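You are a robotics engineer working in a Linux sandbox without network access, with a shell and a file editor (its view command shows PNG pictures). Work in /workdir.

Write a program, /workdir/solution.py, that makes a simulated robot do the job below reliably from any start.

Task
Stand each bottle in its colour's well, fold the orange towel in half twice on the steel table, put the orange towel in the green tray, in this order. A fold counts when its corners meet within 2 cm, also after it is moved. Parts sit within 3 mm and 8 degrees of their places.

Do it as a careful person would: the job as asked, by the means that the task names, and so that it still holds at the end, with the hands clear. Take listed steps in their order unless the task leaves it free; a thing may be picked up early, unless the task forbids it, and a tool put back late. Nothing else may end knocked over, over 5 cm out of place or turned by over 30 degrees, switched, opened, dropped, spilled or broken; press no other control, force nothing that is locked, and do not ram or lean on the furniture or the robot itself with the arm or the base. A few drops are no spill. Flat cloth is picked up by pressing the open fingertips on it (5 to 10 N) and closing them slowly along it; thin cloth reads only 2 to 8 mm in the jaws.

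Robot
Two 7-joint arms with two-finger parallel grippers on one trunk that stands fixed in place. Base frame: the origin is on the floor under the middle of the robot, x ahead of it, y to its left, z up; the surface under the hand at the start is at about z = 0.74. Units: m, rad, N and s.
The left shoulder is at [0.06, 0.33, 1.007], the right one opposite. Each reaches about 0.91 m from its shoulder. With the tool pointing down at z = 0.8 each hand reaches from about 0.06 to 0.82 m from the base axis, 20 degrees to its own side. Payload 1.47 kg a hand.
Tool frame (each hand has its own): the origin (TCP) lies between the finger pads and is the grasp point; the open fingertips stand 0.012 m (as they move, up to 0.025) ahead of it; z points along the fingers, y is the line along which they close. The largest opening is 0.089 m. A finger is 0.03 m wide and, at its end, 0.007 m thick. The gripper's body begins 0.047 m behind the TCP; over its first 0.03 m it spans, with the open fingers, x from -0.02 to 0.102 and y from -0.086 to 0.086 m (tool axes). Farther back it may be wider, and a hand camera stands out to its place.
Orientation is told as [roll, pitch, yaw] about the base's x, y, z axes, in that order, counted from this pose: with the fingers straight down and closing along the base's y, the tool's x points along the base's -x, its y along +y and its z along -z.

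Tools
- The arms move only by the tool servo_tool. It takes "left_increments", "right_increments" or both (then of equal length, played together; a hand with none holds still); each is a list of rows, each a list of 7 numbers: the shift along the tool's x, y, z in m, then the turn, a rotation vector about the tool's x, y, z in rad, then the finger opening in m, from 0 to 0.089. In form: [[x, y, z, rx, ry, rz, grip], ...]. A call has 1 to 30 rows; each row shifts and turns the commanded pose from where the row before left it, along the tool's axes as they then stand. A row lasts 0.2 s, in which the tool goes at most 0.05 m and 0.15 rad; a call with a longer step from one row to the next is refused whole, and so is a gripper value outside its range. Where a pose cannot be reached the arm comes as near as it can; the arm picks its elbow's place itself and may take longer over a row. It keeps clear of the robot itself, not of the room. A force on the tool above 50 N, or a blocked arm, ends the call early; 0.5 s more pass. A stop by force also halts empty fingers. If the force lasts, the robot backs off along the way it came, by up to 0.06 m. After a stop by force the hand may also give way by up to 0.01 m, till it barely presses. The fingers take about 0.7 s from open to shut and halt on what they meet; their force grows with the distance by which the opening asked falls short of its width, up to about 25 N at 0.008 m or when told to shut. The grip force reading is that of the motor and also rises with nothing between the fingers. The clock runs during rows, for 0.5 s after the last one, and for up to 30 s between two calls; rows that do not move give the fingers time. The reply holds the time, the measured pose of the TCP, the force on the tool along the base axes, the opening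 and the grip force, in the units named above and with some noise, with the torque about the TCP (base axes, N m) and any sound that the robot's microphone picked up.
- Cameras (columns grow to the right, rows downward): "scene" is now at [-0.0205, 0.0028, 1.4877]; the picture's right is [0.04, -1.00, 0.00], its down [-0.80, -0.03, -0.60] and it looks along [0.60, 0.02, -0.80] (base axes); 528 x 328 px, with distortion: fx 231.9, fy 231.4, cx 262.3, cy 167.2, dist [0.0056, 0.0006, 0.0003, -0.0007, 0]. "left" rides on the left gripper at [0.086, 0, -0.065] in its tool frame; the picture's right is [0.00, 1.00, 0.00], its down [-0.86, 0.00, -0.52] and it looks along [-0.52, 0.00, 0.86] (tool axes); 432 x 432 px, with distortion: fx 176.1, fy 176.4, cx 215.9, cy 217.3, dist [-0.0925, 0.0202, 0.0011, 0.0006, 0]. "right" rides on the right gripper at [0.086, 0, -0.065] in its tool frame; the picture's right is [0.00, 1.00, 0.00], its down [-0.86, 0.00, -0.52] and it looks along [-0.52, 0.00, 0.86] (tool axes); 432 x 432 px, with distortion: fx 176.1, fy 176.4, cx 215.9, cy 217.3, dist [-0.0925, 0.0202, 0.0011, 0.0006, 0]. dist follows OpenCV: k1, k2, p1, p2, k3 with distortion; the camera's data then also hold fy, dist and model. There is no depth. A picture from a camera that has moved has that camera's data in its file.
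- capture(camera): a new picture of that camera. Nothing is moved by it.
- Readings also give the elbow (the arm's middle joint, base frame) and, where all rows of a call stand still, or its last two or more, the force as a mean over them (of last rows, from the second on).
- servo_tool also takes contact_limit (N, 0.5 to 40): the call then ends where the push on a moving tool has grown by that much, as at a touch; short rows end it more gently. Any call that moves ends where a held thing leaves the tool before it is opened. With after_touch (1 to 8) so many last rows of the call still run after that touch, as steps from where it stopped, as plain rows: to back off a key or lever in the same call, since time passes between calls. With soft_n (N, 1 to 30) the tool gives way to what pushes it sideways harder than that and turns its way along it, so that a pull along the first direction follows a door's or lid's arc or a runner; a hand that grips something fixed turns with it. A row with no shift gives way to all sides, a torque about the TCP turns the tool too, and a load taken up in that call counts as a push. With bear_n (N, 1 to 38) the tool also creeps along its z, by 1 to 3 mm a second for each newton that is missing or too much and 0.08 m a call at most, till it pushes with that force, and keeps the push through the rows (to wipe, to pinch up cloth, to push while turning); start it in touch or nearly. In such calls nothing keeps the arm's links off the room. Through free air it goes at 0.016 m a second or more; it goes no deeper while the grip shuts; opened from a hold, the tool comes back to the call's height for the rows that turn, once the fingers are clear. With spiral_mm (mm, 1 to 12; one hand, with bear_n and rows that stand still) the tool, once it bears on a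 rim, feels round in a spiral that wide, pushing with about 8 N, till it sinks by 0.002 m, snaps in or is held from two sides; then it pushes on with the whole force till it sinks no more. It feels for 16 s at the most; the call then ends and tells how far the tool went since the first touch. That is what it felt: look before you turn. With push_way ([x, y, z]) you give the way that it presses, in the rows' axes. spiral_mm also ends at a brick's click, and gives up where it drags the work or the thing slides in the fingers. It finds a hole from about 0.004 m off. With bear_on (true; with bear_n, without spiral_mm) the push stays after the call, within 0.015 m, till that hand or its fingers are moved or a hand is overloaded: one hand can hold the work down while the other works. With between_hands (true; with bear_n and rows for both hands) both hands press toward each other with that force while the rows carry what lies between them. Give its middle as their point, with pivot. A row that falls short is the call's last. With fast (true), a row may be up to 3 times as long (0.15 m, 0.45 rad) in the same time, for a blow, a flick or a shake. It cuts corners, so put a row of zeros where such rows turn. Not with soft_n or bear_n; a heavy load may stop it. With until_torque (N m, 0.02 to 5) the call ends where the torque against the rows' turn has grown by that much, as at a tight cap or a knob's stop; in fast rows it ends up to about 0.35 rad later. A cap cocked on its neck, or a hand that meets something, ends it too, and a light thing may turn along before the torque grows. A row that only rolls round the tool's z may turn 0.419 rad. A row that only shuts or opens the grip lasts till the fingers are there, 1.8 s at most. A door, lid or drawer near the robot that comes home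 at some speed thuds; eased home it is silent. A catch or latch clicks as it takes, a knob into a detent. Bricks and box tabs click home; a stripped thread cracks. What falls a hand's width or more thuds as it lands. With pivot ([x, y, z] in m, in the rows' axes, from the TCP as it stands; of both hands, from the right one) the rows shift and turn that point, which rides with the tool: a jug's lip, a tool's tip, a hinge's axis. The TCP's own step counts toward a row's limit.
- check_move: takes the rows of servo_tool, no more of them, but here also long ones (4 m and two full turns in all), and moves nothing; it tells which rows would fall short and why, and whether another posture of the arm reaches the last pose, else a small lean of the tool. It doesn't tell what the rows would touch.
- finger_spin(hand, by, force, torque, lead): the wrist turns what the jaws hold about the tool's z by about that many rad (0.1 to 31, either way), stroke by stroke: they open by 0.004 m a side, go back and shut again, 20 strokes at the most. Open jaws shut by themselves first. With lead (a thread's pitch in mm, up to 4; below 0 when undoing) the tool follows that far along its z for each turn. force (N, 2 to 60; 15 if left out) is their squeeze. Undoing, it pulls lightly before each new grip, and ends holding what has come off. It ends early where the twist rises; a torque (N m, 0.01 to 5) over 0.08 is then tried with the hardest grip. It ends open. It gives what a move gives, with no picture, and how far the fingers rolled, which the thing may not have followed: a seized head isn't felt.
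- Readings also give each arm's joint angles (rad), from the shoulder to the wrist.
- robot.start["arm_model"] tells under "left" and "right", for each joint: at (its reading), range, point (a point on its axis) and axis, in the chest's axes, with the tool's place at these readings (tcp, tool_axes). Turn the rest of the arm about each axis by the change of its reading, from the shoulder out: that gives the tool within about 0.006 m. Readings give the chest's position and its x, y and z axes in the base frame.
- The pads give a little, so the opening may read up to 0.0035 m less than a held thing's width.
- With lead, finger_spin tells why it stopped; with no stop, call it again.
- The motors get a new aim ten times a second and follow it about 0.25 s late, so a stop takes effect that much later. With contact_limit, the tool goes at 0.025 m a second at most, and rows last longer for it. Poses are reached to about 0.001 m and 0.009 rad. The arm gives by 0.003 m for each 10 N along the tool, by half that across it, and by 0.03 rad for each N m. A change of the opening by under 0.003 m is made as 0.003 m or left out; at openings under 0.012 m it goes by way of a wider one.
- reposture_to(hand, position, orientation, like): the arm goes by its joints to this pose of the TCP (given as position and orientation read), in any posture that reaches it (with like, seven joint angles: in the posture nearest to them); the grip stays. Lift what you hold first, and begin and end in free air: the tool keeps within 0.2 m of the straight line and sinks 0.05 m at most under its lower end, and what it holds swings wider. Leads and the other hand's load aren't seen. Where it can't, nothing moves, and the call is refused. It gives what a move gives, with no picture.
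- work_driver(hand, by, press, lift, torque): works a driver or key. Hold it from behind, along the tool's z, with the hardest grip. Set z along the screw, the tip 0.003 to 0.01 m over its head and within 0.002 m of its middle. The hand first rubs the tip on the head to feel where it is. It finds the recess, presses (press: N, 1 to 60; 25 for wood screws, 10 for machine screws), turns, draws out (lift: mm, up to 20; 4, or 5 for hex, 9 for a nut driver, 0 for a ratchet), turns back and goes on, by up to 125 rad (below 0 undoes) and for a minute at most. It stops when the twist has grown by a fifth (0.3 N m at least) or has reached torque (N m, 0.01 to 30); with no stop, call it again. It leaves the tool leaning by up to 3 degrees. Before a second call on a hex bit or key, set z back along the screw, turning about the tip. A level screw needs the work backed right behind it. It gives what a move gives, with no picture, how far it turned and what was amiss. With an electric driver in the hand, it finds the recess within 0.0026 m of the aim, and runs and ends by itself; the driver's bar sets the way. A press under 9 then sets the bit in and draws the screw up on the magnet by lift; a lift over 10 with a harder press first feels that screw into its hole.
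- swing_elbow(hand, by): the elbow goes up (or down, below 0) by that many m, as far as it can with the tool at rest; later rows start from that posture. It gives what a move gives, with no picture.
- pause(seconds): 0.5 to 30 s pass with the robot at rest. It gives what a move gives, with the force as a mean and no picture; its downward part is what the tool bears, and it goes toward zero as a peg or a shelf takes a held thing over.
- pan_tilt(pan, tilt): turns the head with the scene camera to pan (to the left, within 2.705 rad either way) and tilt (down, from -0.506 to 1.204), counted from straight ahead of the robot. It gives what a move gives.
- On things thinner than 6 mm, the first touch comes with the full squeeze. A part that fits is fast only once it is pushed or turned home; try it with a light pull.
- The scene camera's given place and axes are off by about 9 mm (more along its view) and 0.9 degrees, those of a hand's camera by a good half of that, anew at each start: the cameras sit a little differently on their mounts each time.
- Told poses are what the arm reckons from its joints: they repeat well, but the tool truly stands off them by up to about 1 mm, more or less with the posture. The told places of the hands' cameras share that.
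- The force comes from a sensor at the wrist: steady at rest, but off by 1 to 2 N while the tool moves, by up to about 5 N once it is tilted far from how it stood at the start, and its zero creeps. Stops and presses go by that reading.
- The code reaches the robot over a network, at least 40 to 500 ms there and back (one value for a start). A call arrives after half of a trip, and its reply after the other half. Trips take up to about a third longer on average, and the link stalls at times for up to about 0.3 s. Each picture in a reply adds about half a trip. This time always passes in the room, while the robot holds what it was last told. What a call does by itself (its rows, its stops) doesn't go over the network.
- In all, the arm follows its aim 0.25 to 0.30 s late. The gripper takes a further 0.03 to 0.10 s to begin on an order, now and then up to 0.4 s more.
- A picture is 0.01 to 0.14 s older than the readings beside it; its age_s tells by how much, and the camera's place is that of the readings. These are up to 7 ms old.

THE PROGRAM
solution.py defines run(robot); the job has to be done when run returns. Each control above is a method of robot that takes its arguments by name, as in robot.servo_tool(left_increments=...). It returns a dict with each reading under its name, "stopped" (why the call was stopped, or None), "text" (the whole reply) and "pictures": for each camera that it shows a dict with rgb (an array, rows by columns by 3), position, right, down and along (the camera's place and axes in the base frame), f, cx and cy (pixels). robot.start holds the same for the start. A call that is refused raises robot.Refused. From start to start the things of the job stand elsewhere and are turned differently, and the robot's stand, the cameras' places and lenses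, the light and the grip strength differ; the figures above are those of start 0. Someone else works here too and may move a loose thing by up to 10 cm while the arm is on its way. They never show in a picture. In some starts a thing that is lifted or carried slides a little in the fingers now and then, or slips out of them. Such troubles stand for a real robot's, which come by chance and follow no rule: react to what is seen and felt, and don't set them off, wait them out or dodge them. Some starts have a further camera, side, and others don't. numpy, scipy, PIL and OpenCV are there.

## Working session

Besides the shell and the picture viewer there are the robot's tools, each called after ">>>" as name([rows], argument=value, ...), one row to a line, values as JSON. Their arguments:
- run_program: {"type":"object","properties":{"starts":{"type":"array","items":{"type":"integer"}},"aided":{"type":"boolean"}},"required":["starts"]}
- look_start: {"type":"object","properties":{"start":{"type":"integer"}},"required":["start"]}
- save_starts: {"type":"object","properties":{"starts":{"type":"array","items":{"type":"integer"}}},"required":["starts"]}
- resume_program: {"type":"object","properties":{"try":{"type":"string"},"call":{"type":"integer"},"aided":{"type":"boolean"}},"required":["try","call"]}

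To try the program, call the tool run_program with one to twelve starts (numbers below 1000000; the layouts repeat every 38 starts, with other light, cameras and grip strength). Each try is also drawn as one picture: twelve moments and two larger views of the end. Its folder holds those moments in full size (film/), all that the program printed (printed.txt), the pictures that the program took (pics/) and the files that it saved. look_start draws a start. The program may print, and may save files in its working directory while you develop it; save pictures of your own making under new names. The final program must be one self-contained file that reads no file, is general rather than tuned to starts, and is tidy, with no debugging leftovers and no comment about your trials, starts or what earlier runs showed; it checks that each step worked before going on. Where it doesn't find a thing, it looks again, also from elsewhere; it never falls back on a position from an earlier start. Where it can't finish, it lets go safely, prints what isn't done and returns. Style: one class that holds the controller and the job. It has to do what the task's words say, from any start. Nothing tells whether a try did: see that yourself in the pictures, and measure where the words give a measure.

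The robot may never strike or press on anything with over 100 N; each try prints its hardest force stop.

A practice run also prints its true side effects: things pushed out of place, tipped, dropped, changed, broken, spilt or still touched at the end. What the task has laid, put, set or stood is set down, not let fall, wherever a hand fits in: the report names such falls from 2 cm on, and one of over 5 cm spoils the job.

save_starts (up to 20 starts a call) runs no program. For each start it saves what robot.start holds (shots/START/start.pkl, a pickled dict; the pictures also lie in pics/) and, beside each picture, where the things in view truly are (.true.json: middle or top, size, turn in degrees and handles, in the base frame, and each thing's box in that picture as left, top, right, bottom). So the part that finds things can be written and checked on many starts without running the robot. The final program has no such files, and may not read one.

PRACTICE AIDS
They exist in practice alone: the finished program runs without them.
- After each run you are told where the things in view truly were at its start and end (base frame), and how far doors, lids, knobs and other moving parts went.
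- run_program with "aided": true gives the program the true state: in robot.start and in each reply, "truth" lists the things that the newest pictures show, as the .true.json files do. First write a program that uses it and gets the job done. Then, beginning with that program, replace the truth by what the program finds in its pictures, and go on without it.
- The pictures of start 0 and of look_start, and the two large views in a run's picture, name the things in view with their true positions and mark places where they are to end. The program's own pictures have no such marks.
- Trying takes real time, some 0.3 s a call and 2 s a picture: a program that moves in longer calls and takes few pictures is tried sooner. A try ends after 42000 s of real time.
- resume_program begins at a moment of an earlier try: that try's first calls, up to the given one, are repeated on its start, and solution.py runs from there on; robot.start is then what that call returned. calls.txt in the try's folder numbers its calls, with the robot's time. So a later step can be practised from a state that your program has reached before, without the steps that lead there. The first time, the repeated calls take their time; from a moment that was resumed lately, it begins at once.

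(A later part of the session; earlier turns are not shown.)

```bash
cd /workdir; cat dev/exp22.py; cat dev/mk.sh; cat dev/wrap.py
```

```text
RNG=np.random.default_rng()
class Exp(Job):
    def rack_the_bottles(self): self.inset=float(RNG.choice([.066,.072,.078])); print('RES inset',self.inset)
    def corners(self): return np.array([t for t in self.robot.shots[-1][3] if 'towel' in t['name']][0]['own_corners'])
    def release_end(self,hand,point,outward,axes):
        if point[2]>TABLE+.002:
            self.kind=n=int(RNG.integers(3))
            return Job.release_end(self,hand,point,outward,axes,*[(.45,.0214,.03,.045),(.7,.028,.03,.045),(.3,.018,.035,.045)][n])
        return Job.release_end(self,hand,point,outward,axes)
    def peek(self,tag):
        u,v=self.tray.u,self.tray.v; self.reposture('right',(at(self.tray.centre-u*.06-v*.08,.89),tool(bearing(v),.3)))
        self.look('right'); C=self.corners()
        d=1000*np.linalg.norm(C[:,None]-C[None],axis=2).max(); I=lambda x:(x*1000).round().astype(int).tolist()[:3]
        print('RES',tag,'kind',self.kind,'pic',len(self.robot.shots)-1,'dmax %d'%d,'along',I((C-C[3])@-u),'side',I((C-C[3])@v),'z',I(C[:,2]-C[3,2]))
        return d
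    def edge_pinch(self,hand,inner,outward,axes,width,force=8.):
        C=self.corners(); I=lambda x:(x*1000).round().astype(int).tolist()
        r=Job.edge_pinch(self,hand,inner,outward,axes,width,force)
        print('RES pinch D',I((C-inner)@outward),'q',I((C-inner)@axes[:,0]*-1*np.sign(axes[2,2])),'w',self.state[hand+'_width']); return r
    def lifts_whole(self,hand,inner,outward,axes,beyond):
        r=Job.lifts_whole(self,hand,inner,outward,axes,beyond); C=self.corners()
        print('RES   lifted',((C[:,2]-self.pose(hand)[0][2]+.024)*1000).round().astype(int).tolist(),'w',self.state[hand+'_width'],r); return r
    def pats(self):
        u,v=self.tray.u,self.tray.v; axes=tool(bearing(v))
        for side in (.035,):
            c=at(self.tray.centre-u*.095+v*side,TRAY_FLOOR)
            self.move('right',tips_at(c+UP*.045,axes),width=0.)
            self.move('right',tips_at(c+UP*.0,axes),speed=.004,contact_limit=3)
            self.move('right',tips_at(c+UP*.045,axes),speed=.02)
        self.rise('right')
    def lay_packet(self):
        Job.lay_packet(self)
        for n in range(3):
            d=self.peek('laid')
            if 11<d<35: self.pats(); d=self.peek('patted')
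            if d>22 or n==2: break
            C=self.corners(); u,v=self.tray.u,self.tray.v; axes=tool(bearing(v))
            D=float(RNG.choice([.041,.047])); q=float(RNG.choice([.064,.07,.078]))
            inner=at(C[3]+u*D-v*q,TRAY_FLOOR); self.move('right',(at(inner-u*.03,.87),axes),width=D+.014)
            self.edge_pinch('right',inner,-u,axes,D+.014); self.lifts_whole('right',inner,-u,axes,.052)
            self.move('right',tips_at(at(inner+u*.113,TABLE+HANG+.06),axes),speed=.025)
            self.move("right", self.over_tray(0.105, HANG + 0.05), speed=0.02, rest=2)
            path = (0.105, HANG + 0.005), (0.055, HANG - 0.02), (-0.043, 0.045)
            self.move("right", *[self.over_tray(*station) for station in path], speed=0.02)
            self.release_end("right", at(self.tray.centre - u * 0.063, TRAY_FLOOR), -u, axes)
    def towel_in_tray(self): return True
def run(robot):
    spy=Spy(robot); job=spy.job=Exp(spy)
    try: job.work()
    except Exception: print('EXC',traceback.format_exc())
    print('wall',round(time.time()-T0)); pickle.dump(spy.shots,open('shots.pkl','wb'))
cd /workdir; cat src/[a-g]_*.py dev/wrap.py > solution.py; python3 -c "import solution"; rm -f log.txt; python3 -m pyflakes solution.py 2>/dev/null | head; date


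# ---- development wrapper
import pickle, sys, time, traceback
np.set_printoptions(precision=4,suppress=True,linewidth=250)
LOG=open('log.txt','w'); T0=time.time()
def print(*a): LOG.write('## '+' '.join(map(str,a)).replace('\n',' ')+'\n'); LOG.flush()
class Spy:
    def __init__(s,r): s.r=r; s.start=r.start; s.Refused=r.Refused; s.n=0; s.shots=[]; s.job=None; s.truth={}
    def __getattr__(s,name):
        def call(**k):
            s.n+=1; f=sys._getframe(1); st=[]
            while f:
                if f.f_code.co_name not in('play','follow','move','go','reposture','fingers','look','call','work','run','<module>','<dictcomp>','<listcomp>','lead') and 'self' in f.f_locals and isinstance(f.f_locals['self'],Job): st.append(f.f_code.co_name)
                f=f.f_back
            d=getattr(s.r,name)(**k); w='<'.join(st[:2])
            if name=='capture':
                c=k['camera']; j=s.job
                s.shots.append((c,d['pictures'][c],{k:v for k,v in j.state.items() if k not in('pictures','text')},d.get('truth'),dict(n=s.n,where=st,mount=j.mounts[c],rack=j.rack,bottles=dict(j.bottles),locals={k:v for k,v in {**sys._getframe(3).f_locals,**sys._getframe(2).f_locals}.items() if k in('k','held','well','place','foot') and not callable(v)})))
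                LOG.write('%d pic%d %s %s\n'%(s.n,len(s.shots)-1,c,w))
            else:
                for h in [h for h in HANDS if h+'_increments' in k or k.get('hand')==h]:
                    LOG.write('%d %.0f %s %s %s p%s F%s M%s w%.4f g%.0f q%s %s %s\n'%(s.n,d['clock'],w,h[0],{a:b for a,b in k.items() if a in('contact_limit','bear_n','spiral_mm','soft_n')} or (name[:3] if name!='servo_tool' else ''),d[h+'_position'],d[h+'_ft_force'],d[h+'_moment'],d[h+'_width'],d[h+'_gripper_force'],np.round(d[h+'_joint angles'],1).tolist(),(d['stopped'] or '')[:90],d['text'][-260:].replace('\n',' ') if 'spiral_mm' in k else ''))
            for t in d.get('truth') or []:
                if 'towel' in t['name']: v=np.array(t['own_corners'])
                elif 'bottle' in t['name'] or t['name'] in('green tray','leaflet'): v=np.r_[t['centre'],t.get('tilt',0)/1000]
                else: continue
                o=s.truth.get(t['name'])
                if o is None or abs(o-v).max()>.0015 and (name=='capture' or 'bottle' in t['name'] and any(x in w for x in('seat','let_go','stand'))):
                    s.truth[t['name']]=v; LOG.write('   T %s %s%s\n'%(t['name'].split()[0 if 'bottle' in t['name'] else -1],str(v.round(3).tolist()).replace(' ',''),' dmax %d'%(1000*np.linalg.norm(v[:,None]-v[None],axis=2).max()) if v.ndim>1 else ''))
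            LOG.flush(); return d
        return call
def run(robot):
    spy=Spy(robot); job=spy.job=Job(spy)
    try: job.work()
    except Exception: print('EXC',traceback.format_exc())
    print('wall',round(time.time()-T0)); pickle.dump(spy.shots,open('shots.pkl','wb'))
```

```bash
cd /workdir; cat src/a_head.py src/b_cam.py src/c_bottle.py
```

```text
"""Stand seven bottles in their wells, fold the towel twice and lay it in the tray."""
from types import SimpleNamespace

import cv2
import numpy as np
from scipy.ndimage import gaussian_filter1d, map_coordinates, maximum_filter
from scipy.optimize import least_squares
from scipy.spatial.transform import Rotation

UP = np.array([0.0, 0.0, 1.0])
AHEAD = np.array([1.0, 0.0, 0.0])
LEFT = np.array([0.0, 1.0, 0.0])
TABLE = 0.74

# The bottles, in the order of their wells from left to right.
NAMES = ("red", "yellow", "blue", "green", "white", "purple", "pink")
RADIUS = np.array([0.032, 0.027, 0.040, 0.022, 0.035, 0.025, 0.030]) / 2
HEIGHT = np.array([0.089, 0.079, 0.069, 0.094, 0.074, 0.084, 0.064])
WHITE = NAMES.index("white")
LABEL = 0.027                   # the height at which a label begins
CAP = 0.9 * RADIUS - 0.0008     # the radius of each cap
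# Hue in degrees, the spread of that hue, and the least saturation.
HUES = {"red": (0, 9, 0.30), "yellow": (49, 13, 0.30), "blue": (220, 20, 0.25), "green": (124, 22, 0.22),
        "purple": (272, 22, 0.22), "pink": (-20, 11, 0.22), "towel": (21, 11, 0.40), "tray": (93, 24, 0.08)}

# The rack: the height of its top, the pitch of the wells, the width of the ring round each.
RACK_TOP = TABLE + 0.0303
PITCH = 0.055
RING = 0.0071
WELL_DEPTH = 0.026
# How far the table reaches from the middle well toward the robot, and to each side.
TABLE_FRONT, TABLE_SIDE = 0.39, 0.62

TOWEL = np.array([0.28, 0.42])
HANG = 0.153                    # how far the twice folded towel hangs below the fingertips
TRAY = np.array([0.28, 0.22])
TRAY_FLOOR, TRAY_RIM = TABLE + 0.004, TABLE + 0.03

# How a hand can hold a standing bottle: its lean, and how far the TCP is below the bottle's top.
GRIPS = ((0.0, 0.015), (0.25, 0.015), (0.45, 0.015), (0.6, 0.015), (0.25, 0.006), (0.45, 0.006), (0.6, 0.006))
OPEN = 0.089
LOOK_DOWN = 0.54                # the lean at which a hand's camera looks straight down
CARRY = TABLE + 0.115           # a carried bottle's foot, or a fingertip, clears every bottle at this height

CAMERA = np.array([0.086, 0.0, -0.065])
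DOWNWARD = np.diag([-1.0, 1.0, -1.0])
HANDS = ("left", "right")
PARK = {"left": np.array([0.32, 0.58, 1.03]), "right": np.array([0.32, -0.58, 1.03])}
ACROSS = 0.28                   # how far a hand may go past the robot's middle, toward the parked hand
SHOULDER = {"left": np.array([0.06, 0.33, 1.007]), "right": np.array([0.06, -0.33, 1.007])}


# ---------------------------------------------------------------- geometry

def unit(v):
    return v / np.linalg.norm(v)


def at(p, z):
    return np.array([p[0], p[1], z])


def level(angle):
    return np.array([np.cos(angle), np.sin(angle), 0.0])


def bearing(v):
    return np.arctan2(v[1], v[0])


def wrap(angle, period=2 * np.pi):
    return (angle + period / 2) % period - period / 2


def turn(vector):
    return cv2.Rodrigues(np.asarray(vector, float))[0]


def turn_vector(matrix):
    return Rotation.from_matrix(matrix).as_rotvec()


def tool(head, lean=0.0):
    """Tool axes with the camera toward `head` and the fingers leaning that way by `lean`."""
    c, s = np.cos(lean), np.sin(lean)
    return turn(UP * head) @ np.array([[c, 0, s], [0, -1, 0], [s, 0, -c]])


def tilted(axes, way, angle):
    """The same axes, tilted so that the fingers point toward the level direction `way`."""
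    return turn(np.cross(way, UP) * angle) @ axes


def tip_reach(width):
    """How far the fingertips stand ahead of the TCP."""
    return np.interp(width, [0, 0.02, 0.04, 0.06, 0.089], [0.025, 0.0245, 0.023, 0.020, 0.012])


def grid(*axes):
    return np.stack(np.meshgrid(*axes, indexing="ij"), -1)


def ramp(value, low, high):
    return np.clip((value - low) / (high - low), 0, 1)


def circle(count):
    angles = np.linspace(0, 2 * np.pi, count, endpoint=False)
    return np.c_[np.cos(angles), np.sin(angles), 0 * angles]


def other(hand):
    return HANDS[hand == "left"]


def tips_at(point, axes):
    """The pose of a shut hand whose fingertips are at `point`."""
    return point - axes[:, 2] * 0.024, axes


def inner_tip_at(point, axes, outward, roll, width, reach=None):
    """The pose, rolled about the level axes' x, that has the pad edge of the finger opposite `outward` at `point`."""
    rolled = tilted(axes, -outward, roll)
    across = outward * np.cos(roll) - UP * np.sin(roll)
    return point + across * width / 2 - rolled[:, 2] * (tip_reach(width) if reach is None else reach), rolled


def row(start, goal, width):
    """The servo_tool row that leads from one pose to another."""
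    return [*map(float, (goal[0] - start[0]) @ start[1]), *map(float, turn_vector(start[1].T @ goal[1])), float(width)]


def still(width, count=1):
    return [[0.0] * 6 + [float(width)]] * count


def swing_between(hand, start, goal):
    """Split a change of pose into a swing about the vertical that keeps the wrist in range, and the rest."""
    sides = [bearing(place - SHOULDER[hand]) for place, _ in (start, goal)]
    heads = [bearing(axes[:, 1]) + np.pi / 2 for _, axes in (start, goal)]
    swing = wrap(heads[1] - sides[1]) - wrap(heads[0] - sides[0]) + wrap(sides[1] - sides[0])
    return swing, turn_vector(start[1].T @ turn(-UP * swing) @ goal[1])


# ---------------------------------------------------------------- the arm and the room it needs

def forward(arm, joints):
    """The tool's place and axes, and each joint's point and axis, in the chest's frame."""
    rotation, shift, points, axes = np.eye(3), np.zeros(3), [], []
    for point, axis, angle in zip(np.array(arm["point"]), np.array(arm["axis"]), joints - arm["at"]):
        points.append(rotation @ point + shift)
        axes.append(rotation @ axis)
        step = turn(unit(axis) * angle)
        shift, rotation = shift + rotation @ (point - step @ point), rotation @ step
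    return rotation @ arm["tcp"] + shift, rotation @ np.array(arm["tool_axes"]).T, np.array(points), np.array(axes)


def inverse(arm, hand, place, axes):
    """Joint angles, elbow up, for a pose in the chest's frame; None if it is out of reach."""
    mirror = 1 if hand == "right" else -1
    side = bearing(place - arm["point"][0])
    joints = np.array([mirror * side, 0.2, 0, 1.9, 0, 1.0, -mirror * wrap(bearing(axes[:, 1]) + np.pi / 2 - side)])
    low, high = np.array(arm["range"]).T
    for _ in range(40):
        tcp, rotation, points, hinges = forward(arm, joints)
        error = np.r_[place - tcp, 0.3 * cv2.Rodrigues(axes @ rotation.T)[0].ravel(), -0.03 * joints[2]]
        if abs(error).max() < 2e-4:
            break
        jacobian = np.vstack([np.cross(hinges, tcp - points).T, 0.3 * hinges.T, 0.03 * np.eye(7)[2]])
        change = np.linalg.solve(jacobian.T @ jacobian + 1e-4 * np.eye(7), jacobian.T @ error)
        joints = np.clip(joints + change * min(1, 0.4 / (abs(change).max() + 1e-9)), low + 0.1, high - 0.1)
    return joints if np.linalg.norm(error[:6]) < 0.002 else None


def hand_boxes(width):
    """Boxes round the fingers, the palm, the camera and the wrist, in tool axes: (box, low or high, xyz)."""
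    tip, boxes = tip_reach(width), []
    for front, back, thick, wide in ((0, 0.02, 0.010, 0.016), (0.02, 0.036, 0.013, 0.016),
                                     (0.036, 0.047, 0.023, 0.018), (0.047, 0.08, 0.038, 0.02)):
        boxes += [[[-wide, y, tip - back], [wide, y + thick, tip - front]] for y in (width / 2, -width / 2 - thick)]
    return np.array(boxes + [[[-0.04, -0.065, -0.16], [0.04, 0.065, -0.05]],
                             [[0.0, -0.04, -0.11], [0.104, 0.04, -0.047]],
                             [[-0.05, -0.05, -0.28], [0.05, 0.05, -0.16]]])


def box_corners(boxes):
    return np.array([grid(*box.T).reshape(-1, 3) for box in boxes]).reshape(-1, 3)


def box_distance(points, low, high):
    """The distance of points from a box; below zero inside it."""
    beyond = np.maximum(low - points, points - high)
    return np.linalg.norm(np.maximum(beyond, 0), axis=-1) + np.minimum(beyond.max(-1), 0)


def bottle_surface(k, foot, axis):
    side = unit(np.cross(axis, AHEAD if axis[2] > 0.7 else UP))
    ring = circle(10)[:, :2] @ np.array([side, np.cross(axis, side)]) * RADIUS[k]
    body = [foot + axis * t + ring for t in np.linspace(0, HEIGHT[k] - 0.016, 7)]
    return np.vstack(body + [foot + axis * HEIGHT[k] + share * ring for share in (0.3, 0.82)])


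# ---------------------------------------------------------------- pictures

def new_view(picture, hand, pose, width):
    return SimpleNamespace(
        hand=hand, pose=pose, width=width, rgb=picture["rgb"].astype(np.float32), masks={}, hsv=None,
        told_at=np.array(picture["position"], float),
        told_axes=np.array([picture["right"], picture["down"], picture["along"]], float).T,
        lens=np.array([[picture["f"], 0, picture["cx"]], [0, picture.get("fy", picture["f"]), picture["cy"]], [0, 0, 1]]),
        dist=np.array(picture.get("dist", np.zeros(5)), float))


def mounted(view, error):
    """Correct the camera's told place and axes by its mounting error: a shift and a turn in its own axes."""
    view.at = view.told_at + view.told_axes @ error[:3]
    view.axes = view.told_axes @ turn(error[3:])
    return view


def project(view, points):
    local = (points - view.at) @ view.axes
    depth = np.maximum(local[..., 2], 1e-3)
    x, y = local[..., 0] / depth, local[..., 1] / depth
    k1, k2, p1, p2 = view.dist[:4]
    r = np.minimum(x * x + y * y, 9.0)
    gain = 1 + k1 * r + k2 * r * r
    u = x * gain + 2 * p1 * x * y + p2 * (r + 2 * x * x)
    v = y * gain + 2 * p2 * x * y + p1 * (r + 2 * y * y)
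    return np.clip(np.stack([u, v], -1) * view.lens.diagonal()[:2] + view.lens[:2, 2], -2e3, 2e3)


def on_plane(view, pixels, z):
    """Where the rays through these pixels meet the level plane at height z."""
    flat = cv2.undistortPointsIter(np.asarray(pixels, float).reshape(-1, 1, 2), view.lens, view.dist,
                                   None, None, (cv2.TERM_CRITERIA_COUNT, 12, 0)).reshape(-1, 2)
    rays = np.c_[flat, np.ones(len(flat))] @ view.axes.T
    return view.at + rays * (z - view.at[2]) / np.minimum(rays[:, 2:], -1e-3)


def sample(image, pixels, outside=0.0):
    return map_coordinates(image, [pixels[..., 1], pixels[..., 0]], order=1, cval=outside)


def balance(view):
    """Take out the colour cast and the exposure, with the steel table as grey; mark what the hand hides."""
    rows, columns = view.rgb.shape[:2]
    place, axes = view.pose
    view.clear = np.ones((rows, columns), np.float32)
    palm = np.array([[0.02, -0.1, -0.07], [0.042, 0.1, -0.05]])
    for box in [*hand_boxes(view.width)[:8], palm]:
        points = grid(*np.linspace(*box, 5).T).reshape(-1, 3)
        hull = cv2.convexHull(project(view, place + points @ axes.T).astype(np.int32))
        cv2.fillConvexPoly(view.clear, hull, 0)
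    view.clear = cv2.erode(view.clear, np.ones((5, 5)))
    pixels = grid(np.arange(0, columns, 4), np.arange(0, rows, 4)).reshape(-1, 2)
    spots, colours = on_plane(view, pixels, TABLE), view.rgb[pixels[:, 1], pixels[:, 0]] + 1
    grey = ((view.clear[pixels[:, 1], pixels[:, 0]] > 0) & (colours.max(1) < 1.5 * colours.min(1))
            & (colours.max(1) < 235) & (colours.min(1) > 35))
    steel = grey & (abs(spots[:, 0] - 0.62) < 0.25) & (abs(spots[:, 1]) < 0.6)
    colours = colours[steel] if steel.sum() > 100 else colours[grey] if grey.sum() > 100 else np.full((1, 3), 128.0)
    gain = np.median(colours / colours.mean(1, keepdims=True), 0) * np.median(colours.mean(1))
    view.rgb = (view.rgb / gain).astype(np.float32)
    view.hsv = cv2.cvtColor(cv2.GaussianBlur(view.rgb, (0, 0), 0.6) + 0.03, cv2.COLOR_RGB2HSV)
    view.value = view.rgb.max(2)
    return view


def mask(view, name):
    """How well each pixel shows this colour, from 0 to 1."""
    if name not in view.masks:
        hue, saturation, value = np.moveaxis(view.hsv, 2, 0)
        if name == "white":
            match = ramp(value, 0.75, 1.25) * ramp(saturation, 0.35, 0.2)
        elif name == "paper":
            match = ramp(value, 1.15, 1.45) * ramp(saturation, 0.35, 0.2)
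        elif name == "tinted":
            match = ramp(saturation, 0.2, 0.4)
        elif name == "dark":
            match = ramp(value, 0.9, 0.45) * ramp(saturation, 0.45, 0.3)
        else:
            centre, spread, least = HUES[name]
            match = (ramp(abs(wrap(hue - centre, 360)), 1.4 * spread, 0.7 * spread)
                     * ramp(saturation, 0.6 * least, 1.4 * least) * ramp(value, 0.12, 0.25))
        view.masks[name] = (match * view.clear).astype(np.float32)
    return view.masks[name]


def steps(profiles, offsets):
    """The offset and the strength of the steepest fall along each profile."""
    slope = -gaussian_filter1d(profiles, 2, axis=-1, order=1, mode="nearest")
    whole = np.isfinite(slope).all(-1)
    slope = np.nan_to_num(slope)
    best = slope[..., 1:-1].argmax(-1)[..., None] + 1
    a, b, c = (np.take_along_axis(slope, best + i, -1)[..., 0] for i in (-1, 0, 1))
    part = np.clip(0.5 * (a - c) / np.minimum(a - 2 * b + c, -1e-9), -1, 1)
    return offsets[best[..., 0]] + part * (offsets[1] - offsets[0]), b * whole * (b >= a) * (b >= c)


def robust_solve(matrix, values, scale, weights=1.0):
    """Linear least squares that gives little weight to outliers; returns the solution and the residuals."""
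    residual = np.zeros(len(values))
    for width in scale * np.array([8, 8, 4, 2, 1, 1, 1]):
        w = weights / np.sqrt(1 + (residual / width) ** 2)
        solution = np.linalg.lstsq(matrix * w[:, None], values * w, rcond=None)[0]
        residual = values - matrix @ solution
    return solution, residual


# ---------------------------------------------------------------- the rack

def wells_of(rack):
    """The middles of the seven wells; the rack is (x, y, z, yaw) of its middle well."""
    return rack[:3] + np.outer(3 - np.arange(7), level(rack[3] + np.pi / 2)) * PITCH


def find_rack(views):
    """Match the row of coloured rings on the rack's top; returns the rack and how many rings support it."""
    step = 0.002
    plane = grid(np.arange(0.5, 1.0, step), np.arange(-0.5, 0.45, step), [RACK_TOP])[:, :, 0]
    distance = np.hypot(*np.moveaxis(grid(*[np.arange(-18, 19) * step] * 2), -1, 0))
    pixels = [project(view, plane) for view in views]
    answers = {}
    for k in set(range(7)) - {WHITE}:
        ring = abs(distance - RADIUS[k] - 0.004) < 0.003
        hole, beyond = distance < RADIUS[k] - 0.002, abs(distance - RADIUS[k] - 0.0125) < 0.002
        kernel = ring / ring.sum() - hole / hole.sum() - beyond / beyond.sum()
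        seen = [cv2.filter2D(sample(mask(view, NAMES[k]), uv), -1, kernel) for view, uv in zip(views, pixels)]
        answers[k] = maximum_filter(np.clip(np.max(seen, 0), 0, 0.5), 4)
    best = (-1.0,)
    for yaw in np.radians([0, -3, 3, -6, 6]):
        shifts = np.round(wells_of(np.array([0, 0, 0, yaw]))[:, :2] / step).astype(int)
        rings = np.array([np.roll(answer, -shifts[k], (0, 1)) for k, answer in answers.items()])
        total = cv2.GaussianBlur(rings.sum(0), (0, 0), 1.0) * (1 - abs(yaw))
        i, j = np.unravel_index(total.argmax(), total.shape)
        if total[i, j] > best[0]:
            best = (total[i, j], np.r_[plane[i, j], yaw], int((rings[:, i, j] > 0.12).sum()))
    return best[1:]


def fit_ring(view, centre, k, spans=(0.005, 0.003, 0.002), least=34):
    """Fit the outer edge of ring k near `centre`; returns its middle, or None if too little of it shows."""
    outward, radius = circle(48), RADIUS[k] + RING
    for span in spans:
        offsets = np.arange(-span, span + 1e-9, 0.00025)
        pixels = project(view, centre + outward[:, None] * (radius + offsets)[:, None])
        found, strength = steps(sample(view.value, pixels, np.nan), offsets)
        good = (strength > 0.012) & (sample(view.clear, pixels).min(1) > 0.5)
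        if good.sum() < least:
            return None
        solution, residual = robust_solve(np.c_[outward[good, :2], np.ones(good.sum())], found[good], 0.0003)
        centre, radius = centre + at(solution, 0), radius + solution[2]
    fits = (abs(residual) < 0.0006).sum() >= least and abs(radius - RADIUS[k] - RING) < 0.002
    return centre if fits else None


def ring_marks(view, wells):
    """The pixels of the rings' middles in this view, as (k, pixel)."""
    shifts = grid(*[np.arange(-0.02, 0.0201, 0.002)] * 2, [0.0]).reshape(-1, 1, 3)
    total = 0
    for k, well in enumerate(wells):
        for radius, sign in ((RADIUS[k] + 0.004, 1), (RADIUS[k] - 0.004, -1)):
            pixels = project(view, well + shifts + circle(12) * radius)
            total = total + sign * sample(mask(view, NAMES[k]), pixels).mean(1)
    shift = shifts[np.argmax(total), 0]
    centres = [fit_ring(view, well + shift, k) for k, well in enumerate(wells)]
    return [(k, project(view, centre)) for k, centre in enumerate(centres) if centre is not None]


def calibrate(views, rack, mounts):
    """Solve for the rack and both cameras' mounting errors from the rings in all views."""
    hands = list(mounts)
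    state = np.r_[rack, np.ravel([mounts[hand] for hand in hands])]
    leeway = np.r_[0.0002, np.tile([0.005] * 3 + [0.009] * 3, len(hands))]

    def apply(state):
        for view in views:
            mounted(view, state[4:].reshape(-1, 6)[hands.index(view.hand)])
        return wells_of(state[:4])

    def misfit(state):
        wells = apply(state)
        errors = [project(view, wells[k]) - pixel for view, k, pixel in marks]
        return np.r_[np.ravel(errors), 0.2 * np.r_[state[2] - RACK_TOP, state[4:]] / leeway]

    for _ in range(3):
        wells = apply(state)
        marks = [(view, k, pixel) for view in views for k, pixel in ring_marks(view, wells)]
        fit = least_squares(misfit, state, loss="soft_l1", f_scale=0.3, x_scale=0.001)
        state = fit.x
    apply(state)
    close = np.hypot(*fit.fun[:2 * len(marks)].reshape(-1, 2).T) < 0.7
    support = {hand: sum(ok and mark[0].hand == hand for ok, mark in zip(close, marks)) for hand in hands}
    return state[:4], dict(zip(hands, state[4:].reshape(-1, 6))), support


# ---------------------------------------------------------------- the bottles

def bottle_match(view, k, feet, frames):
    """How well one view shows bottle k; each frame's rows are its axis, across it, and toward the camera."""
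    r, h = RADIUS[k], HEIGHT[k]

    def seen(name, points):
        return sample(mask(view, name), project(view, feet[:, None] + np.array(points) @ frames)).mean(1)

    def band(heights, radius=r):
        return [[t, s * radius, np.sqrt(1 - s * s) * radius] for t in heights for s in (-0.7, 0, 0.7)]

    def beside(heights, radius=r, sides=(-1, 1)):
        return [[t, s * (radius + gap), 0] for t in heights for s in sides for gap in (0.002, 0.004)]

    foot, shoulder, label = [0.003, 0.013, 0.023], [h - 0.023, h - 0.018], [0.031, h - 0.030]
    around = [beside([h - 0.008, h], 0.8 * r + 0.001, [side]) for side in (-1, 1)]
    around += [band(shoulder), [[h + 0.004, s * 0.5 * r, -0.8 * r - 0.003] for s in (-1, 0, 1)]]
    cap = seen("dark", band([h - 0.010, h - 0.005], 0.8 * r)) - np.max([seen("dark", p) for p in around], 0)
    if k == WHITE:
        body = shoulder + label + foot[1:]
        printed = np.min([seen("paper", beside(foot + label, r + 0.003, [side])) for side in (-1, 1)], 0)
        return (cap * (0.5 + 0.5 * seen("white", band(body))) * (1 - printed) + 0.3 * seen("white", band(body))
                - 0.3 * seen("white", beside(body)) - seen("tinted", band(shoulder + foot)))
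    name = NAMES[k]
    return (0.3 * cap + 0.45 * seen(name, band(foot)) + 0.35 * seen(name, band(shoulder))
            - 0.15 * seen(name, band(label + [-0.004])) - 0.4 * seen(name, beside(foot + shoulder)))


def bottle_score(views, k, feet, axes, least_weight):
    """How well bottle k, with its foot at `feet` and its axis along `axes`, explains the views; about 1 at best."""
    total, weights = 0, 0
    for view in views:
        sight = view.at - feet - axes * HEIGHT[k] / 2
        across = np.cross(sight / np.linalg.norm(sight, axis=1, keepdims=True), axes)
        sidelong = np.linalg.norm(across, axis=1)
        across /= sidelong[:, None] + 1e-9
        frames = np.stack([axes, across, np.cross(axes, across)], 1)
        ends = project(view, feet[:, None] + np.array([[0, 0, RADIUS[k]], [HEIGHT[k], 0, 0]]) @ frames)
        weight = sample(view.clear, ends).min(1) * ramp(sidelong, 0.05, 0.5)
        total, weights = total + weight * bottle_match(view, k, feet, frames), weights + weight
    return total / np.maximum(weights, least_weight)


def find_bottle(views, k, spots, lying=False, least_weight=1.6):
    """The best pose of bottle k over these spots of the table, standing or lying: (score, foot, axis)."""
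    name, mark = ("dark", HEIGHT[k] - 0.006) if k == WHITE else (NAMES[k], 0.013)
    marks = spots + UP * (RADIUS[k] if lying else mark)
    marks = marks[np.max([sample(mask(view, name), project(view, marks)) for view in views], 0) > 0.3]
    if not len(marks):
        return -1.0, None, None
    yaws = np.linspace(0, 2 * np.pi, 24, endpoint=False) if lying else [0.0]
    poses = np.c_[np.repeat(marks, len(yaws), 0), np.tile(yaws, len(marks))]

    def placed(poses):
        axes = np.c_[np.cos(poses[:, 3]), np.sin(poses[:, 3]), 0 * poses[:, 3]] if lying else UP + 0 * poses[:, :3]
        return poses[:, :3] - axes * mark, axes

    moves = grid([-1, 0, 1], [-1, 0, 1], [0], [-20, 0, 20] if lying else [0]).reshape(-1, 4)
    for step, kept in ((0.003, 12), (0.002, 6), (0.001, 3), (0.001, 1), (0.0005, 1), (0.00025, 1)):
        poses = poses[np.argsort(-bottle_score(views, k, *placed(poses), least_weight))[:kept]]
        poses = np.unique((poses[:, None] + moves * step).reshape(-1, 4).round(6), axis=0)
    scores = bottle_score(views, k, *placed(poses), least_weight)
    feet, axes = placed(poses)
    return scores.max(), feet[scores.argmax()], axes[scores.argmax()]


def edge_strength(view, points, tangents, blur):
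    """How strong an edge runs along each tangent, from 0 to 1, and whether the point is in sight."""
    if blur not in view.masks:
        smooth = cv2.GaussianBlur(np.sqrt(view.rgb + 0.02), (0, 0), blur)
        dx, dy = (cv2.Sobel(smooth, -1, *way, ksize=1) * np.hypot(blur, 1) for way in ((1, 0), (0, 1)))
        view.masks[blur] = (dx * dx).sum(2), (dx * dy).sum(2), (dy * dy).sum(2)
    pixels = project(view, points)
    a, b = np.moveaxis(project(view, points + 0.0005 * tangents) - pixels, -1, 0)
    xx, xy, yy = (sample(image, pixels) for image in view.masks[blur])
    across = (b * b * xx - 2 * a * b * xy + a * a * yy) / (a * a + b * b + 1e-12)
    strength = np.sqrt(np.maximum(2 * across - xx - yy, 0))
    return strength / (strength + 0.25), sample(view.clear, pixels)


def facing(view, feet):
    """For each standing bottle three rows: up, level toward the camera, and to the side."""
    side = np.cross(UP, view.at - feet)
    side /= np.linalg.norm(side, axis=1, keepdims=True)
    return np.stack([UP + 0 * side, np.cross(side, UP), side], 1)


def contour_score(view, k, feet, blur):
    """How well the edges of bottle k show if it stands on each of these feet; about 1 at best."""
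    r, h = RADIUS[k], HEIGHT[k]
    bands = [(t, r) for t in (0.0, LABEL, h - 0.026)[:1 if k == WHITE else 3]] + [(h - 0.015, CAP[k])]
    marks = [(t, radius, angle, 1) for t, radius in bands for angle in np.linspace(-1.1, 1.1, 7)]
    marks += [(h, CAP[k], angle, 1) for angle in np.pi + np.linspace(-1.3, 1.3, 11)]
    flanks = [(t, r) for t in np.linspace(0.004, h - 0.026, 4)] + [(h - 0.008, CAP[k]), (h - 0.004, CAP[k])]
    marks += [(t, radius, angle, 0) for t, radius in flanks for angle in (-1.4, 1.4)]
    t, radius, angle, curved = np.array(marks).T
    frames = facing(view, feet)
    points = feet[:, None] + np.c_[t, radius * np.cos(angle), radius * np.sin(angle)] @ frames
    tangents = np.c_[1 - curved, -curved * np.sin(angle), curved * np.cos(angle)] @ frames
    strength, seen = edge_strength(view, points, tangents, blur)
    return ((strength - 0.2) * seen).mean(1) / 0.4


def fit_standing(view, k, foot):
    """The place near `foot` at which the edges of standing bottle k fit best: (score, foot)."""
    feet = foot + grid(*[np.arange(-0.012, 0.0121, 0.002)] * 2, [0.0]).reshape(-1, 3)
    moves = grid([-1, 0, 1], [-1, 0, 1], [0]).reshape(-1, 3) / 1000
    for step, blur, kept in ((1, 1.5, 12), (1, 0.8, 8), (0.5, 0.8, 4), (0.5, 0.8, 2), (0.25, 0.8, 2), (0.25, 0.8, 1)):
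        feet = feet[np.argsort(-contour_score(view, k, feet, blur))[:kept]]
        feet = np.unique((feet[:, None] + moves * step).reshape(-1, 3).round(6), axis=0)
    scores = contour_score(view, k, feet, 0.8)
    return scores.max(), feet[scores.argmax()]


def seated_score(view, k, floor):
    """How well the label and the cap of bottle k show where they are if it stands on the floor of its well."""
    frame, h = facing(view, floor[None])[0], HEIGHT[k]

    def seen(name, heights, radius):
        points = [[t, radius * np.cos(angle), radius * np.sin(angle)] for t in heights for angle in (-0.6, 0, 0.6)]
        return sample(mask(view, name), project(view, floor + np.array(points) @ frame)).mean()

    cap = max(seen("dark", [h - 0.009, h - 0.004], CAP[k]), seen("dark", [h], 0.3 * CAP[k]))
    return min(seen("white", np.linspace(LABEL + 0.004, h - 0.029, 3), RADIUS[k]), cap)
```

```bash
cd /workdir; cat src/d_cloth.py src/e_ctrl.py
```

```text
# ---------------------------------------------------------------- the towel and the tray

def outline(view, name, z, rack, least=0.004):
    """The rectangle round the largest patch of this colour on the table, seen on the plane at height z.

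    Its axis u points away from the robot and v to the left; `whole` tells that no part of it is out of sight.
    """
    step = 0.002
    plane = grid(rack[0] + np.arange(-0.45, 0.25, step), rack[1] + np.arange(-0.63, 0.63, step), [z])[:, :, 0]
    pixels = project(view, plane)
    seen = sample(view.clear - (name != "towel") * mask(view, "towel"), pixels)
    patch = sample(mask(view, name), pixels) > 0.5 * np.maximum(seen, 0.5)
    patch = cv2.morphologyEx(patch.astype(np.uint8), cv2.MORPH_OPEN, np.ones((2, 2)), anchor=(1, 1))
    contours = cv2.findContours(patch, cv2.RETR_EXTERNAL, cv2.CHAIN_APPROX_NONE)[0]
    contour = max(contours, key=lambda c: cv2.contourArea(cv2.convexHull(c)), default=None)
    if contour is None or cv2.contourArea(cv2.convexHull(contour)) * step ** 2 < least:
        return None
    columns, rows = contour[:, 0].T
    border = plane[rows, columns]
    hidden = maximum_filter(seen < 0.5, 7)[rows, columns]
    angle = wrap(-np.radians(cv2.minAreaRect(contour)[2]), np.pi / 2)
    for _ in range(2):
        u, v = level(angle), level(angle + np.pi / 2)
        local = border @ np.array([u, v]).T
        low, high = np.percentile(local, [4, 96], axis=0)
        middle, size = (low + high) / 2, high - low
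        local -= middle
        side = (abs(local) - size / 2).argmax(1)
        sign = np.sign(local[np.arange(len(side)), side])
        along = local[np.arange(len(side)), 1 - side] * (1 - 2 * side)
        terms = np.c_[side == 0, side == 1, (side == 0) * sign, (side == 1) * sign, -along]
        shown = ~hidden if (~hidden).sum() > 20 else hidden
        gaps = local[np.arange(len(side)), side] - sign * size[side] / 2
        change = robust_solve(terms[shown], gaps[shown], 0.003)[0]
        centre = at((middle[0] + change[0]) * u + (middle[1] + change[1]) * v, TABLE)
        size, angle = size + 2 * change[2:4] + step, angle + change[4]
    return SimpleNamespace(centre=centre, u=level(angle), v=level(angle + np.pi / 2), size=size, border=border,
                           whole=hidden.mean() < 0.03, fill=cv2.contourArea(contour) * step ** 2 / size.prod())


def towel_edge(view, point, outward, thickness, span=0.03):
    """The point of the towel's edge on the line through `point` along `outward`; None if it isn't seen."""
    offsets = np.arange(-span, span + 1e-9, 0.0005)
    lines = at(point, TABLE + thickness) + np.outer(np.linspace(-0.012, 0.012, 7), np.cross(UP, outward))
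    pixels = project(view, lines[:, None] + outward * offsets[:, None])
    orange = sample(mask(view, "towel"), pixels) > 0.5
    last = len(offsets) - 1 - orange[:, ::-1].argmax(1)
    near = abs(np.arange(len(offsets)) - last[:, None]) <= 10
    redness = np.where(near, sample(view.rgb[..., 0] - view.rgb[..., 2], pixels), np.nan)
    half = (np.nanmax(redness, 1) + np.nanmin(redness, 1)) / 2
    found = offsets[last] + ((redness > half[:, None]).sum(1) - 10.5) * 0.0005
    good = (last > 10) & (last < len(offsets) - 11) & (np.where(near, sample(view.clear, pixels), 1).min(1) > 0.5)
    return at(point + outward * np.median(found[good]), TABLE) if good.sum() >= 3 else None



def towel_end(view, end, u, outward, inset):
    """The point near `end` on an end of the folded towel that lies `inset` from its open side, which is toward u."""
    side = towel_edge(view, end + u * inset - outward * 0.035, u, 0.004)
    return None if side is None else towel_edge(view, side + outward * 0.035 - u * inset, outward, 0.004)

class Job:
    """The controller and the job."""

    def __init__(self, robot):
        self.robot = robot
        self.state = robot.start
        self.arms = robot.start["arm_model"]
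        self.chest = np.array(robot.start["chest position"], float)
        self.width = {hand: min(OPEN, robot.start[hand + "_width"]) for hand in HANDS}
        self.mounts = {hand: np.zeros(6) for hand in HANDS}
        self.rack = self.tray = self.towel = None
        self.bottles = {}       # foot and axis of each bottle that has been found
        self.seated = set()
        self.knocks = 0
        self.undone = ["standing the bottles in their wells", "folding the towel", "putting the towel in the tray"]

    # ------------------------------------------------------------ moving

    def pose(self, hand):
        axes = Rotation.from_euler("xyz", self.state[hand + "_orientation"]).as_matrix() @ DOWNWARD
        return np.array(self.state[hand + "_position"], float), axes

    def note(self, reply):
        """Keep a call's readings, and give up if the arms run into something again and again."""
        self.state = reply
        if any(words in (reply["stopped"] or "") for words in ("passed its limit", "blocked")):
            self.knocks += 1
            if self.knocks == 3:
                raise RuntimeError("the arms keep meeting something")

    def play(self, rows, **options):
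        """Play rows for one hand or both; returns why they were stopped, or None."""
        for first in range(0, max(map(len, rows.values())), 30):
            part = {hand: each[first:first + 30] for hand, each in rows.items()}
            self.note(self.robot.servo_tool(**{hand + "_increments": part[hand] for hand in part}, **options))
            self.width.update({hand: part[hand][-1][6] for hand in part})
            if self.state["stopped"]:
                break
        return self.state["stopped"]

    def follow(self, paths, width=None, speed=0.045, spin=0.145, rest=0, **options):
        """Lead each hand through its list of poses, in step; returns why the move was stopped, or None."""
        widths = {hand: self.width[hand] if width is None else width for hand in paths}
        now = {hand: self.pose(hand) for hand in paths}
        rows = {hand: [] for hand in paths}
        for goals in zip(*paths.values()):
            legs = [(hand, now[hand], goal, *swing_between(hand, now[hand], goal)) for hand, goal in zip(paths, goals)]
            count = 1 + int(max(max(np.linalg.norm(goal[0] - start[0]) / speed,
                                    np.linalg.norm(UP * swing + start[1] @ tilt) / spin)
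                                for _, start, goal, swing, tilt in legs))
            for hand, start, goal, swing, tilt in legs:
                for s in np.arange(1, count + 1) / count:
                    pose = start[0] + (goal[0] - start[0]) * s, turn(UP * swing * s) @ start[1] @ turn(tilt * s)
                    rows[hand].append(row(now[hand], pose, widths[hand]))
                    now[hand] = pose
        return self.play({hand: rows[hand] + still(widths[hand], rest) for hand in paths}, **options)

    def move(self, hand, *poses, **options):
        return self.follow({hand: poses}, **options)

    def is_at(self, hand, pose, within=0.008):
        place, axes = self.pose(hand)
        return np.linalg.norm(place - pose[0]) < within and np.linalg.norm(turn_vector(axes.T @ pose[1])) < 0.05

    def go(self, hand, *poses, **options):
        """Move through free air and make sure of the arrival; returns whether the hand got there."""
        if self.move(hand, *poses, **options):
            return False
        return self.is_at(hand, poses[-1]) or (not self.move(hand, poses[-1], **options) and self.is_at(hand, poses[-1]))

    def rise(self, hand, z=CARRY + 0.04, **options):
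        place, axes = self.pose(hand)
        return place[2] > z - 0.005 or not self.move(hand, (at(place, z), axes), **options)

    def fingers(self, hands, width, rest=3, **options):
        return self.play({hand: still(width, rest) for hand in hands}, **options)

    def joints_for(self, hand, pose):
        return inverse(self.arms[hand], hand, pose[0] - self.chest, pose[1])

    def reaches(self, hand, *poses, spare=0.012):
        """Whether the arm reaches all these poses without stretching out or folding up."""
        for place, axes in poses:
            wrist = place - axes[:, 2] * 0.25
            across = max(place[1], wrist[1]) if hand == "right" else -min(place[1], wrist[1])
            wrist = wrist - SHOULDER[hand]
            if (np.linalg.norm(wrist) > 0.76 or np.hypot(*wrist[:2]) < 0.17 or across > ACROSS
                    or self.joints_for(hand, (place + unit(wrist) * spare, axes)) is None):
                return False
        return True

    def reposture(self, hand, pose):
        """Go to a pose high over the table by the joints, ending with the elbow up."""
        joints = self.joints_for(hand, pose)
        like = {} if joints is None else {"like": joints.tolist()}
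        orientation = Rotation.from_matrix(pose[1] @ DOWNWARD).as_euler("xyz").tolist()
        try:
            self.note(self.robot.reposture_to(hand=hand, position=pose[0].tolist(), orientation=orientation, **like))
        except self.robot.Refused:
            self.move(hand, pose)

    def lane(self, place):
        """The nearest place at which a hand can travel and turn well clear of the bottles and of the card behind them."""
        return np.array([min(place[0], self.rack[0] - 0.14), place[1], max(place[2], CARRY + 0.1)])

    def travel(self, hand, goal, **options):
        """Bring a hand to the lane in front of a goal; it goes by the joints, since rows let the elbow wander."""
        place, axes = self.pose(hand)
        poses = [(at(place, self.lane(place)[2]), axes), (self.lane(place), axes)]
        if np.linalg.norm(poses[1][0] - place) > 0.005 or options:
            self.move(hand, *poses, **options)
        self.reposture(hand, (self.lane(goal[0]), goal[1]))

    def park(self, hand):
        pose = PARK[hand], tool(0, 0.2)
        if not self.is_at(hand, pose, 0.02):
            self.travel(hand, pose)

    # ------------------------------------------------------------ looking

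    def look(self, hand):
        picture = self.robot.capture(camera=hand)["pictures"][hand]
        view = new_view(picture, hand, self.pose(hand), self.state[hand + "_width"])
        return balance(mounted(view, self.mounts[hand]))

    def look_from(self, hand, x, y, head=0.0, lean=LOOK_DOWN, z=1.0):
        """A picture from about this place, drawn into the range that suits the arm."""
        offset = at([x, y], 0) - at(SHOULDER[hand], 0)
        place = at(SHOULDER[hand] + unit(offset) * np.clip(np.linalg.norm(offset), 0.32, 0.66), z)
        pose = place, tool(head, lean)
        self.travel(hand, pose)
        self.move(hand, pose, width=OPEN, rest=1)
        return self.look(hand)

    def find_the_rack(self):
        views = []
        for hand, x, y in (("right", 0.42, -0.35), ("left", 0.36, 0.38)):
            self.reposture(hand, (np.array([x, y, 1.02]), tool(0, LOOK_DOWN)))
            views.append(self.look(hand))
        self.rack, rings = find_rack(views)
        for y in (0.0, -0.2, 0.15):
            if rings >= 3:
                break
            views.append(self.look_from("right", 0.5, y, z=1.06))
            self.rack, rings = find_rack(views)
        if rings < 2:
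            raise RuntimeError("the rack was not found")
        self.tray = self.find_patch("tray", TRAY_RIM, TRAY, views[0])

    def find_patch(self, name, z, size, view=None):
        """The outline of the tray or the towel, all of it in sight; the right hand looks until it has it."""
        aim = self.rack[:3] - (0.15, 0.4, 0) if name == "tray" else self.rack[:3] - (0.22, 0, 0)
        found = None
        for shift in ((0, 0), (0.03, 0.05), (-0.03, -0.1), (0.05, 0.15)):
            if view is None:
                self.park("left")
                view = self.look_from("right", aim[0] - 0.16 + shift[0], aim[1] + shift[1], z=1.05)
            patch, view = outline(view, name, z, self.rack), None
            if patch and patch.whole and (size is None or abs(patch.size - size).max() < 0.03):
                return patch
            if patch:
                aim, found = patch.centre, patch
        if found is None:
            raise RuntimeError(f"the {name} was not found")
        return found

    def calibrate_cameras(self):
        """Look at the rings from four sides with each hand, to learn how its camera sits."""
        views = []
        for _ in range(2):
            for hand in ("right", "left"):
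                self.park(other(hand))
                toward = at(self.rack[:3] - SHOULDER[hand], 0)
                way, mirror = unit(toward), 1 if hand == "left" else -1
                for back, z, spin, lean, tilt in ((0.16, 0.98, -1.6, 0.45, 0.25), (0.10, 0.99, 0, 0.7, 0),
                                                  (0.16, 0.98, 1.6, 0.1, 0.25), (0.3, 1.1, 0, LOOK_DOWN, 0)):
                    axes = tilted(tool(bearing(way) + mirror * spin, lean), way, tilt)
                    camera = at(SHOULDER[hand] + way * min(np.linalg.norm(toward) - back, 0.66), z)
                    self.move(hand, (camera - axes @ CAMERA, axes), width=OPEN, rest=1)
                    views.append(self.look(hand))
            self.rack, self.mounts, support = calibrate(views, self.rack, self.mounts)
            if min(support.values()) >= 8:
                return
        raise RuntimeError("the wells could not be made out")
```

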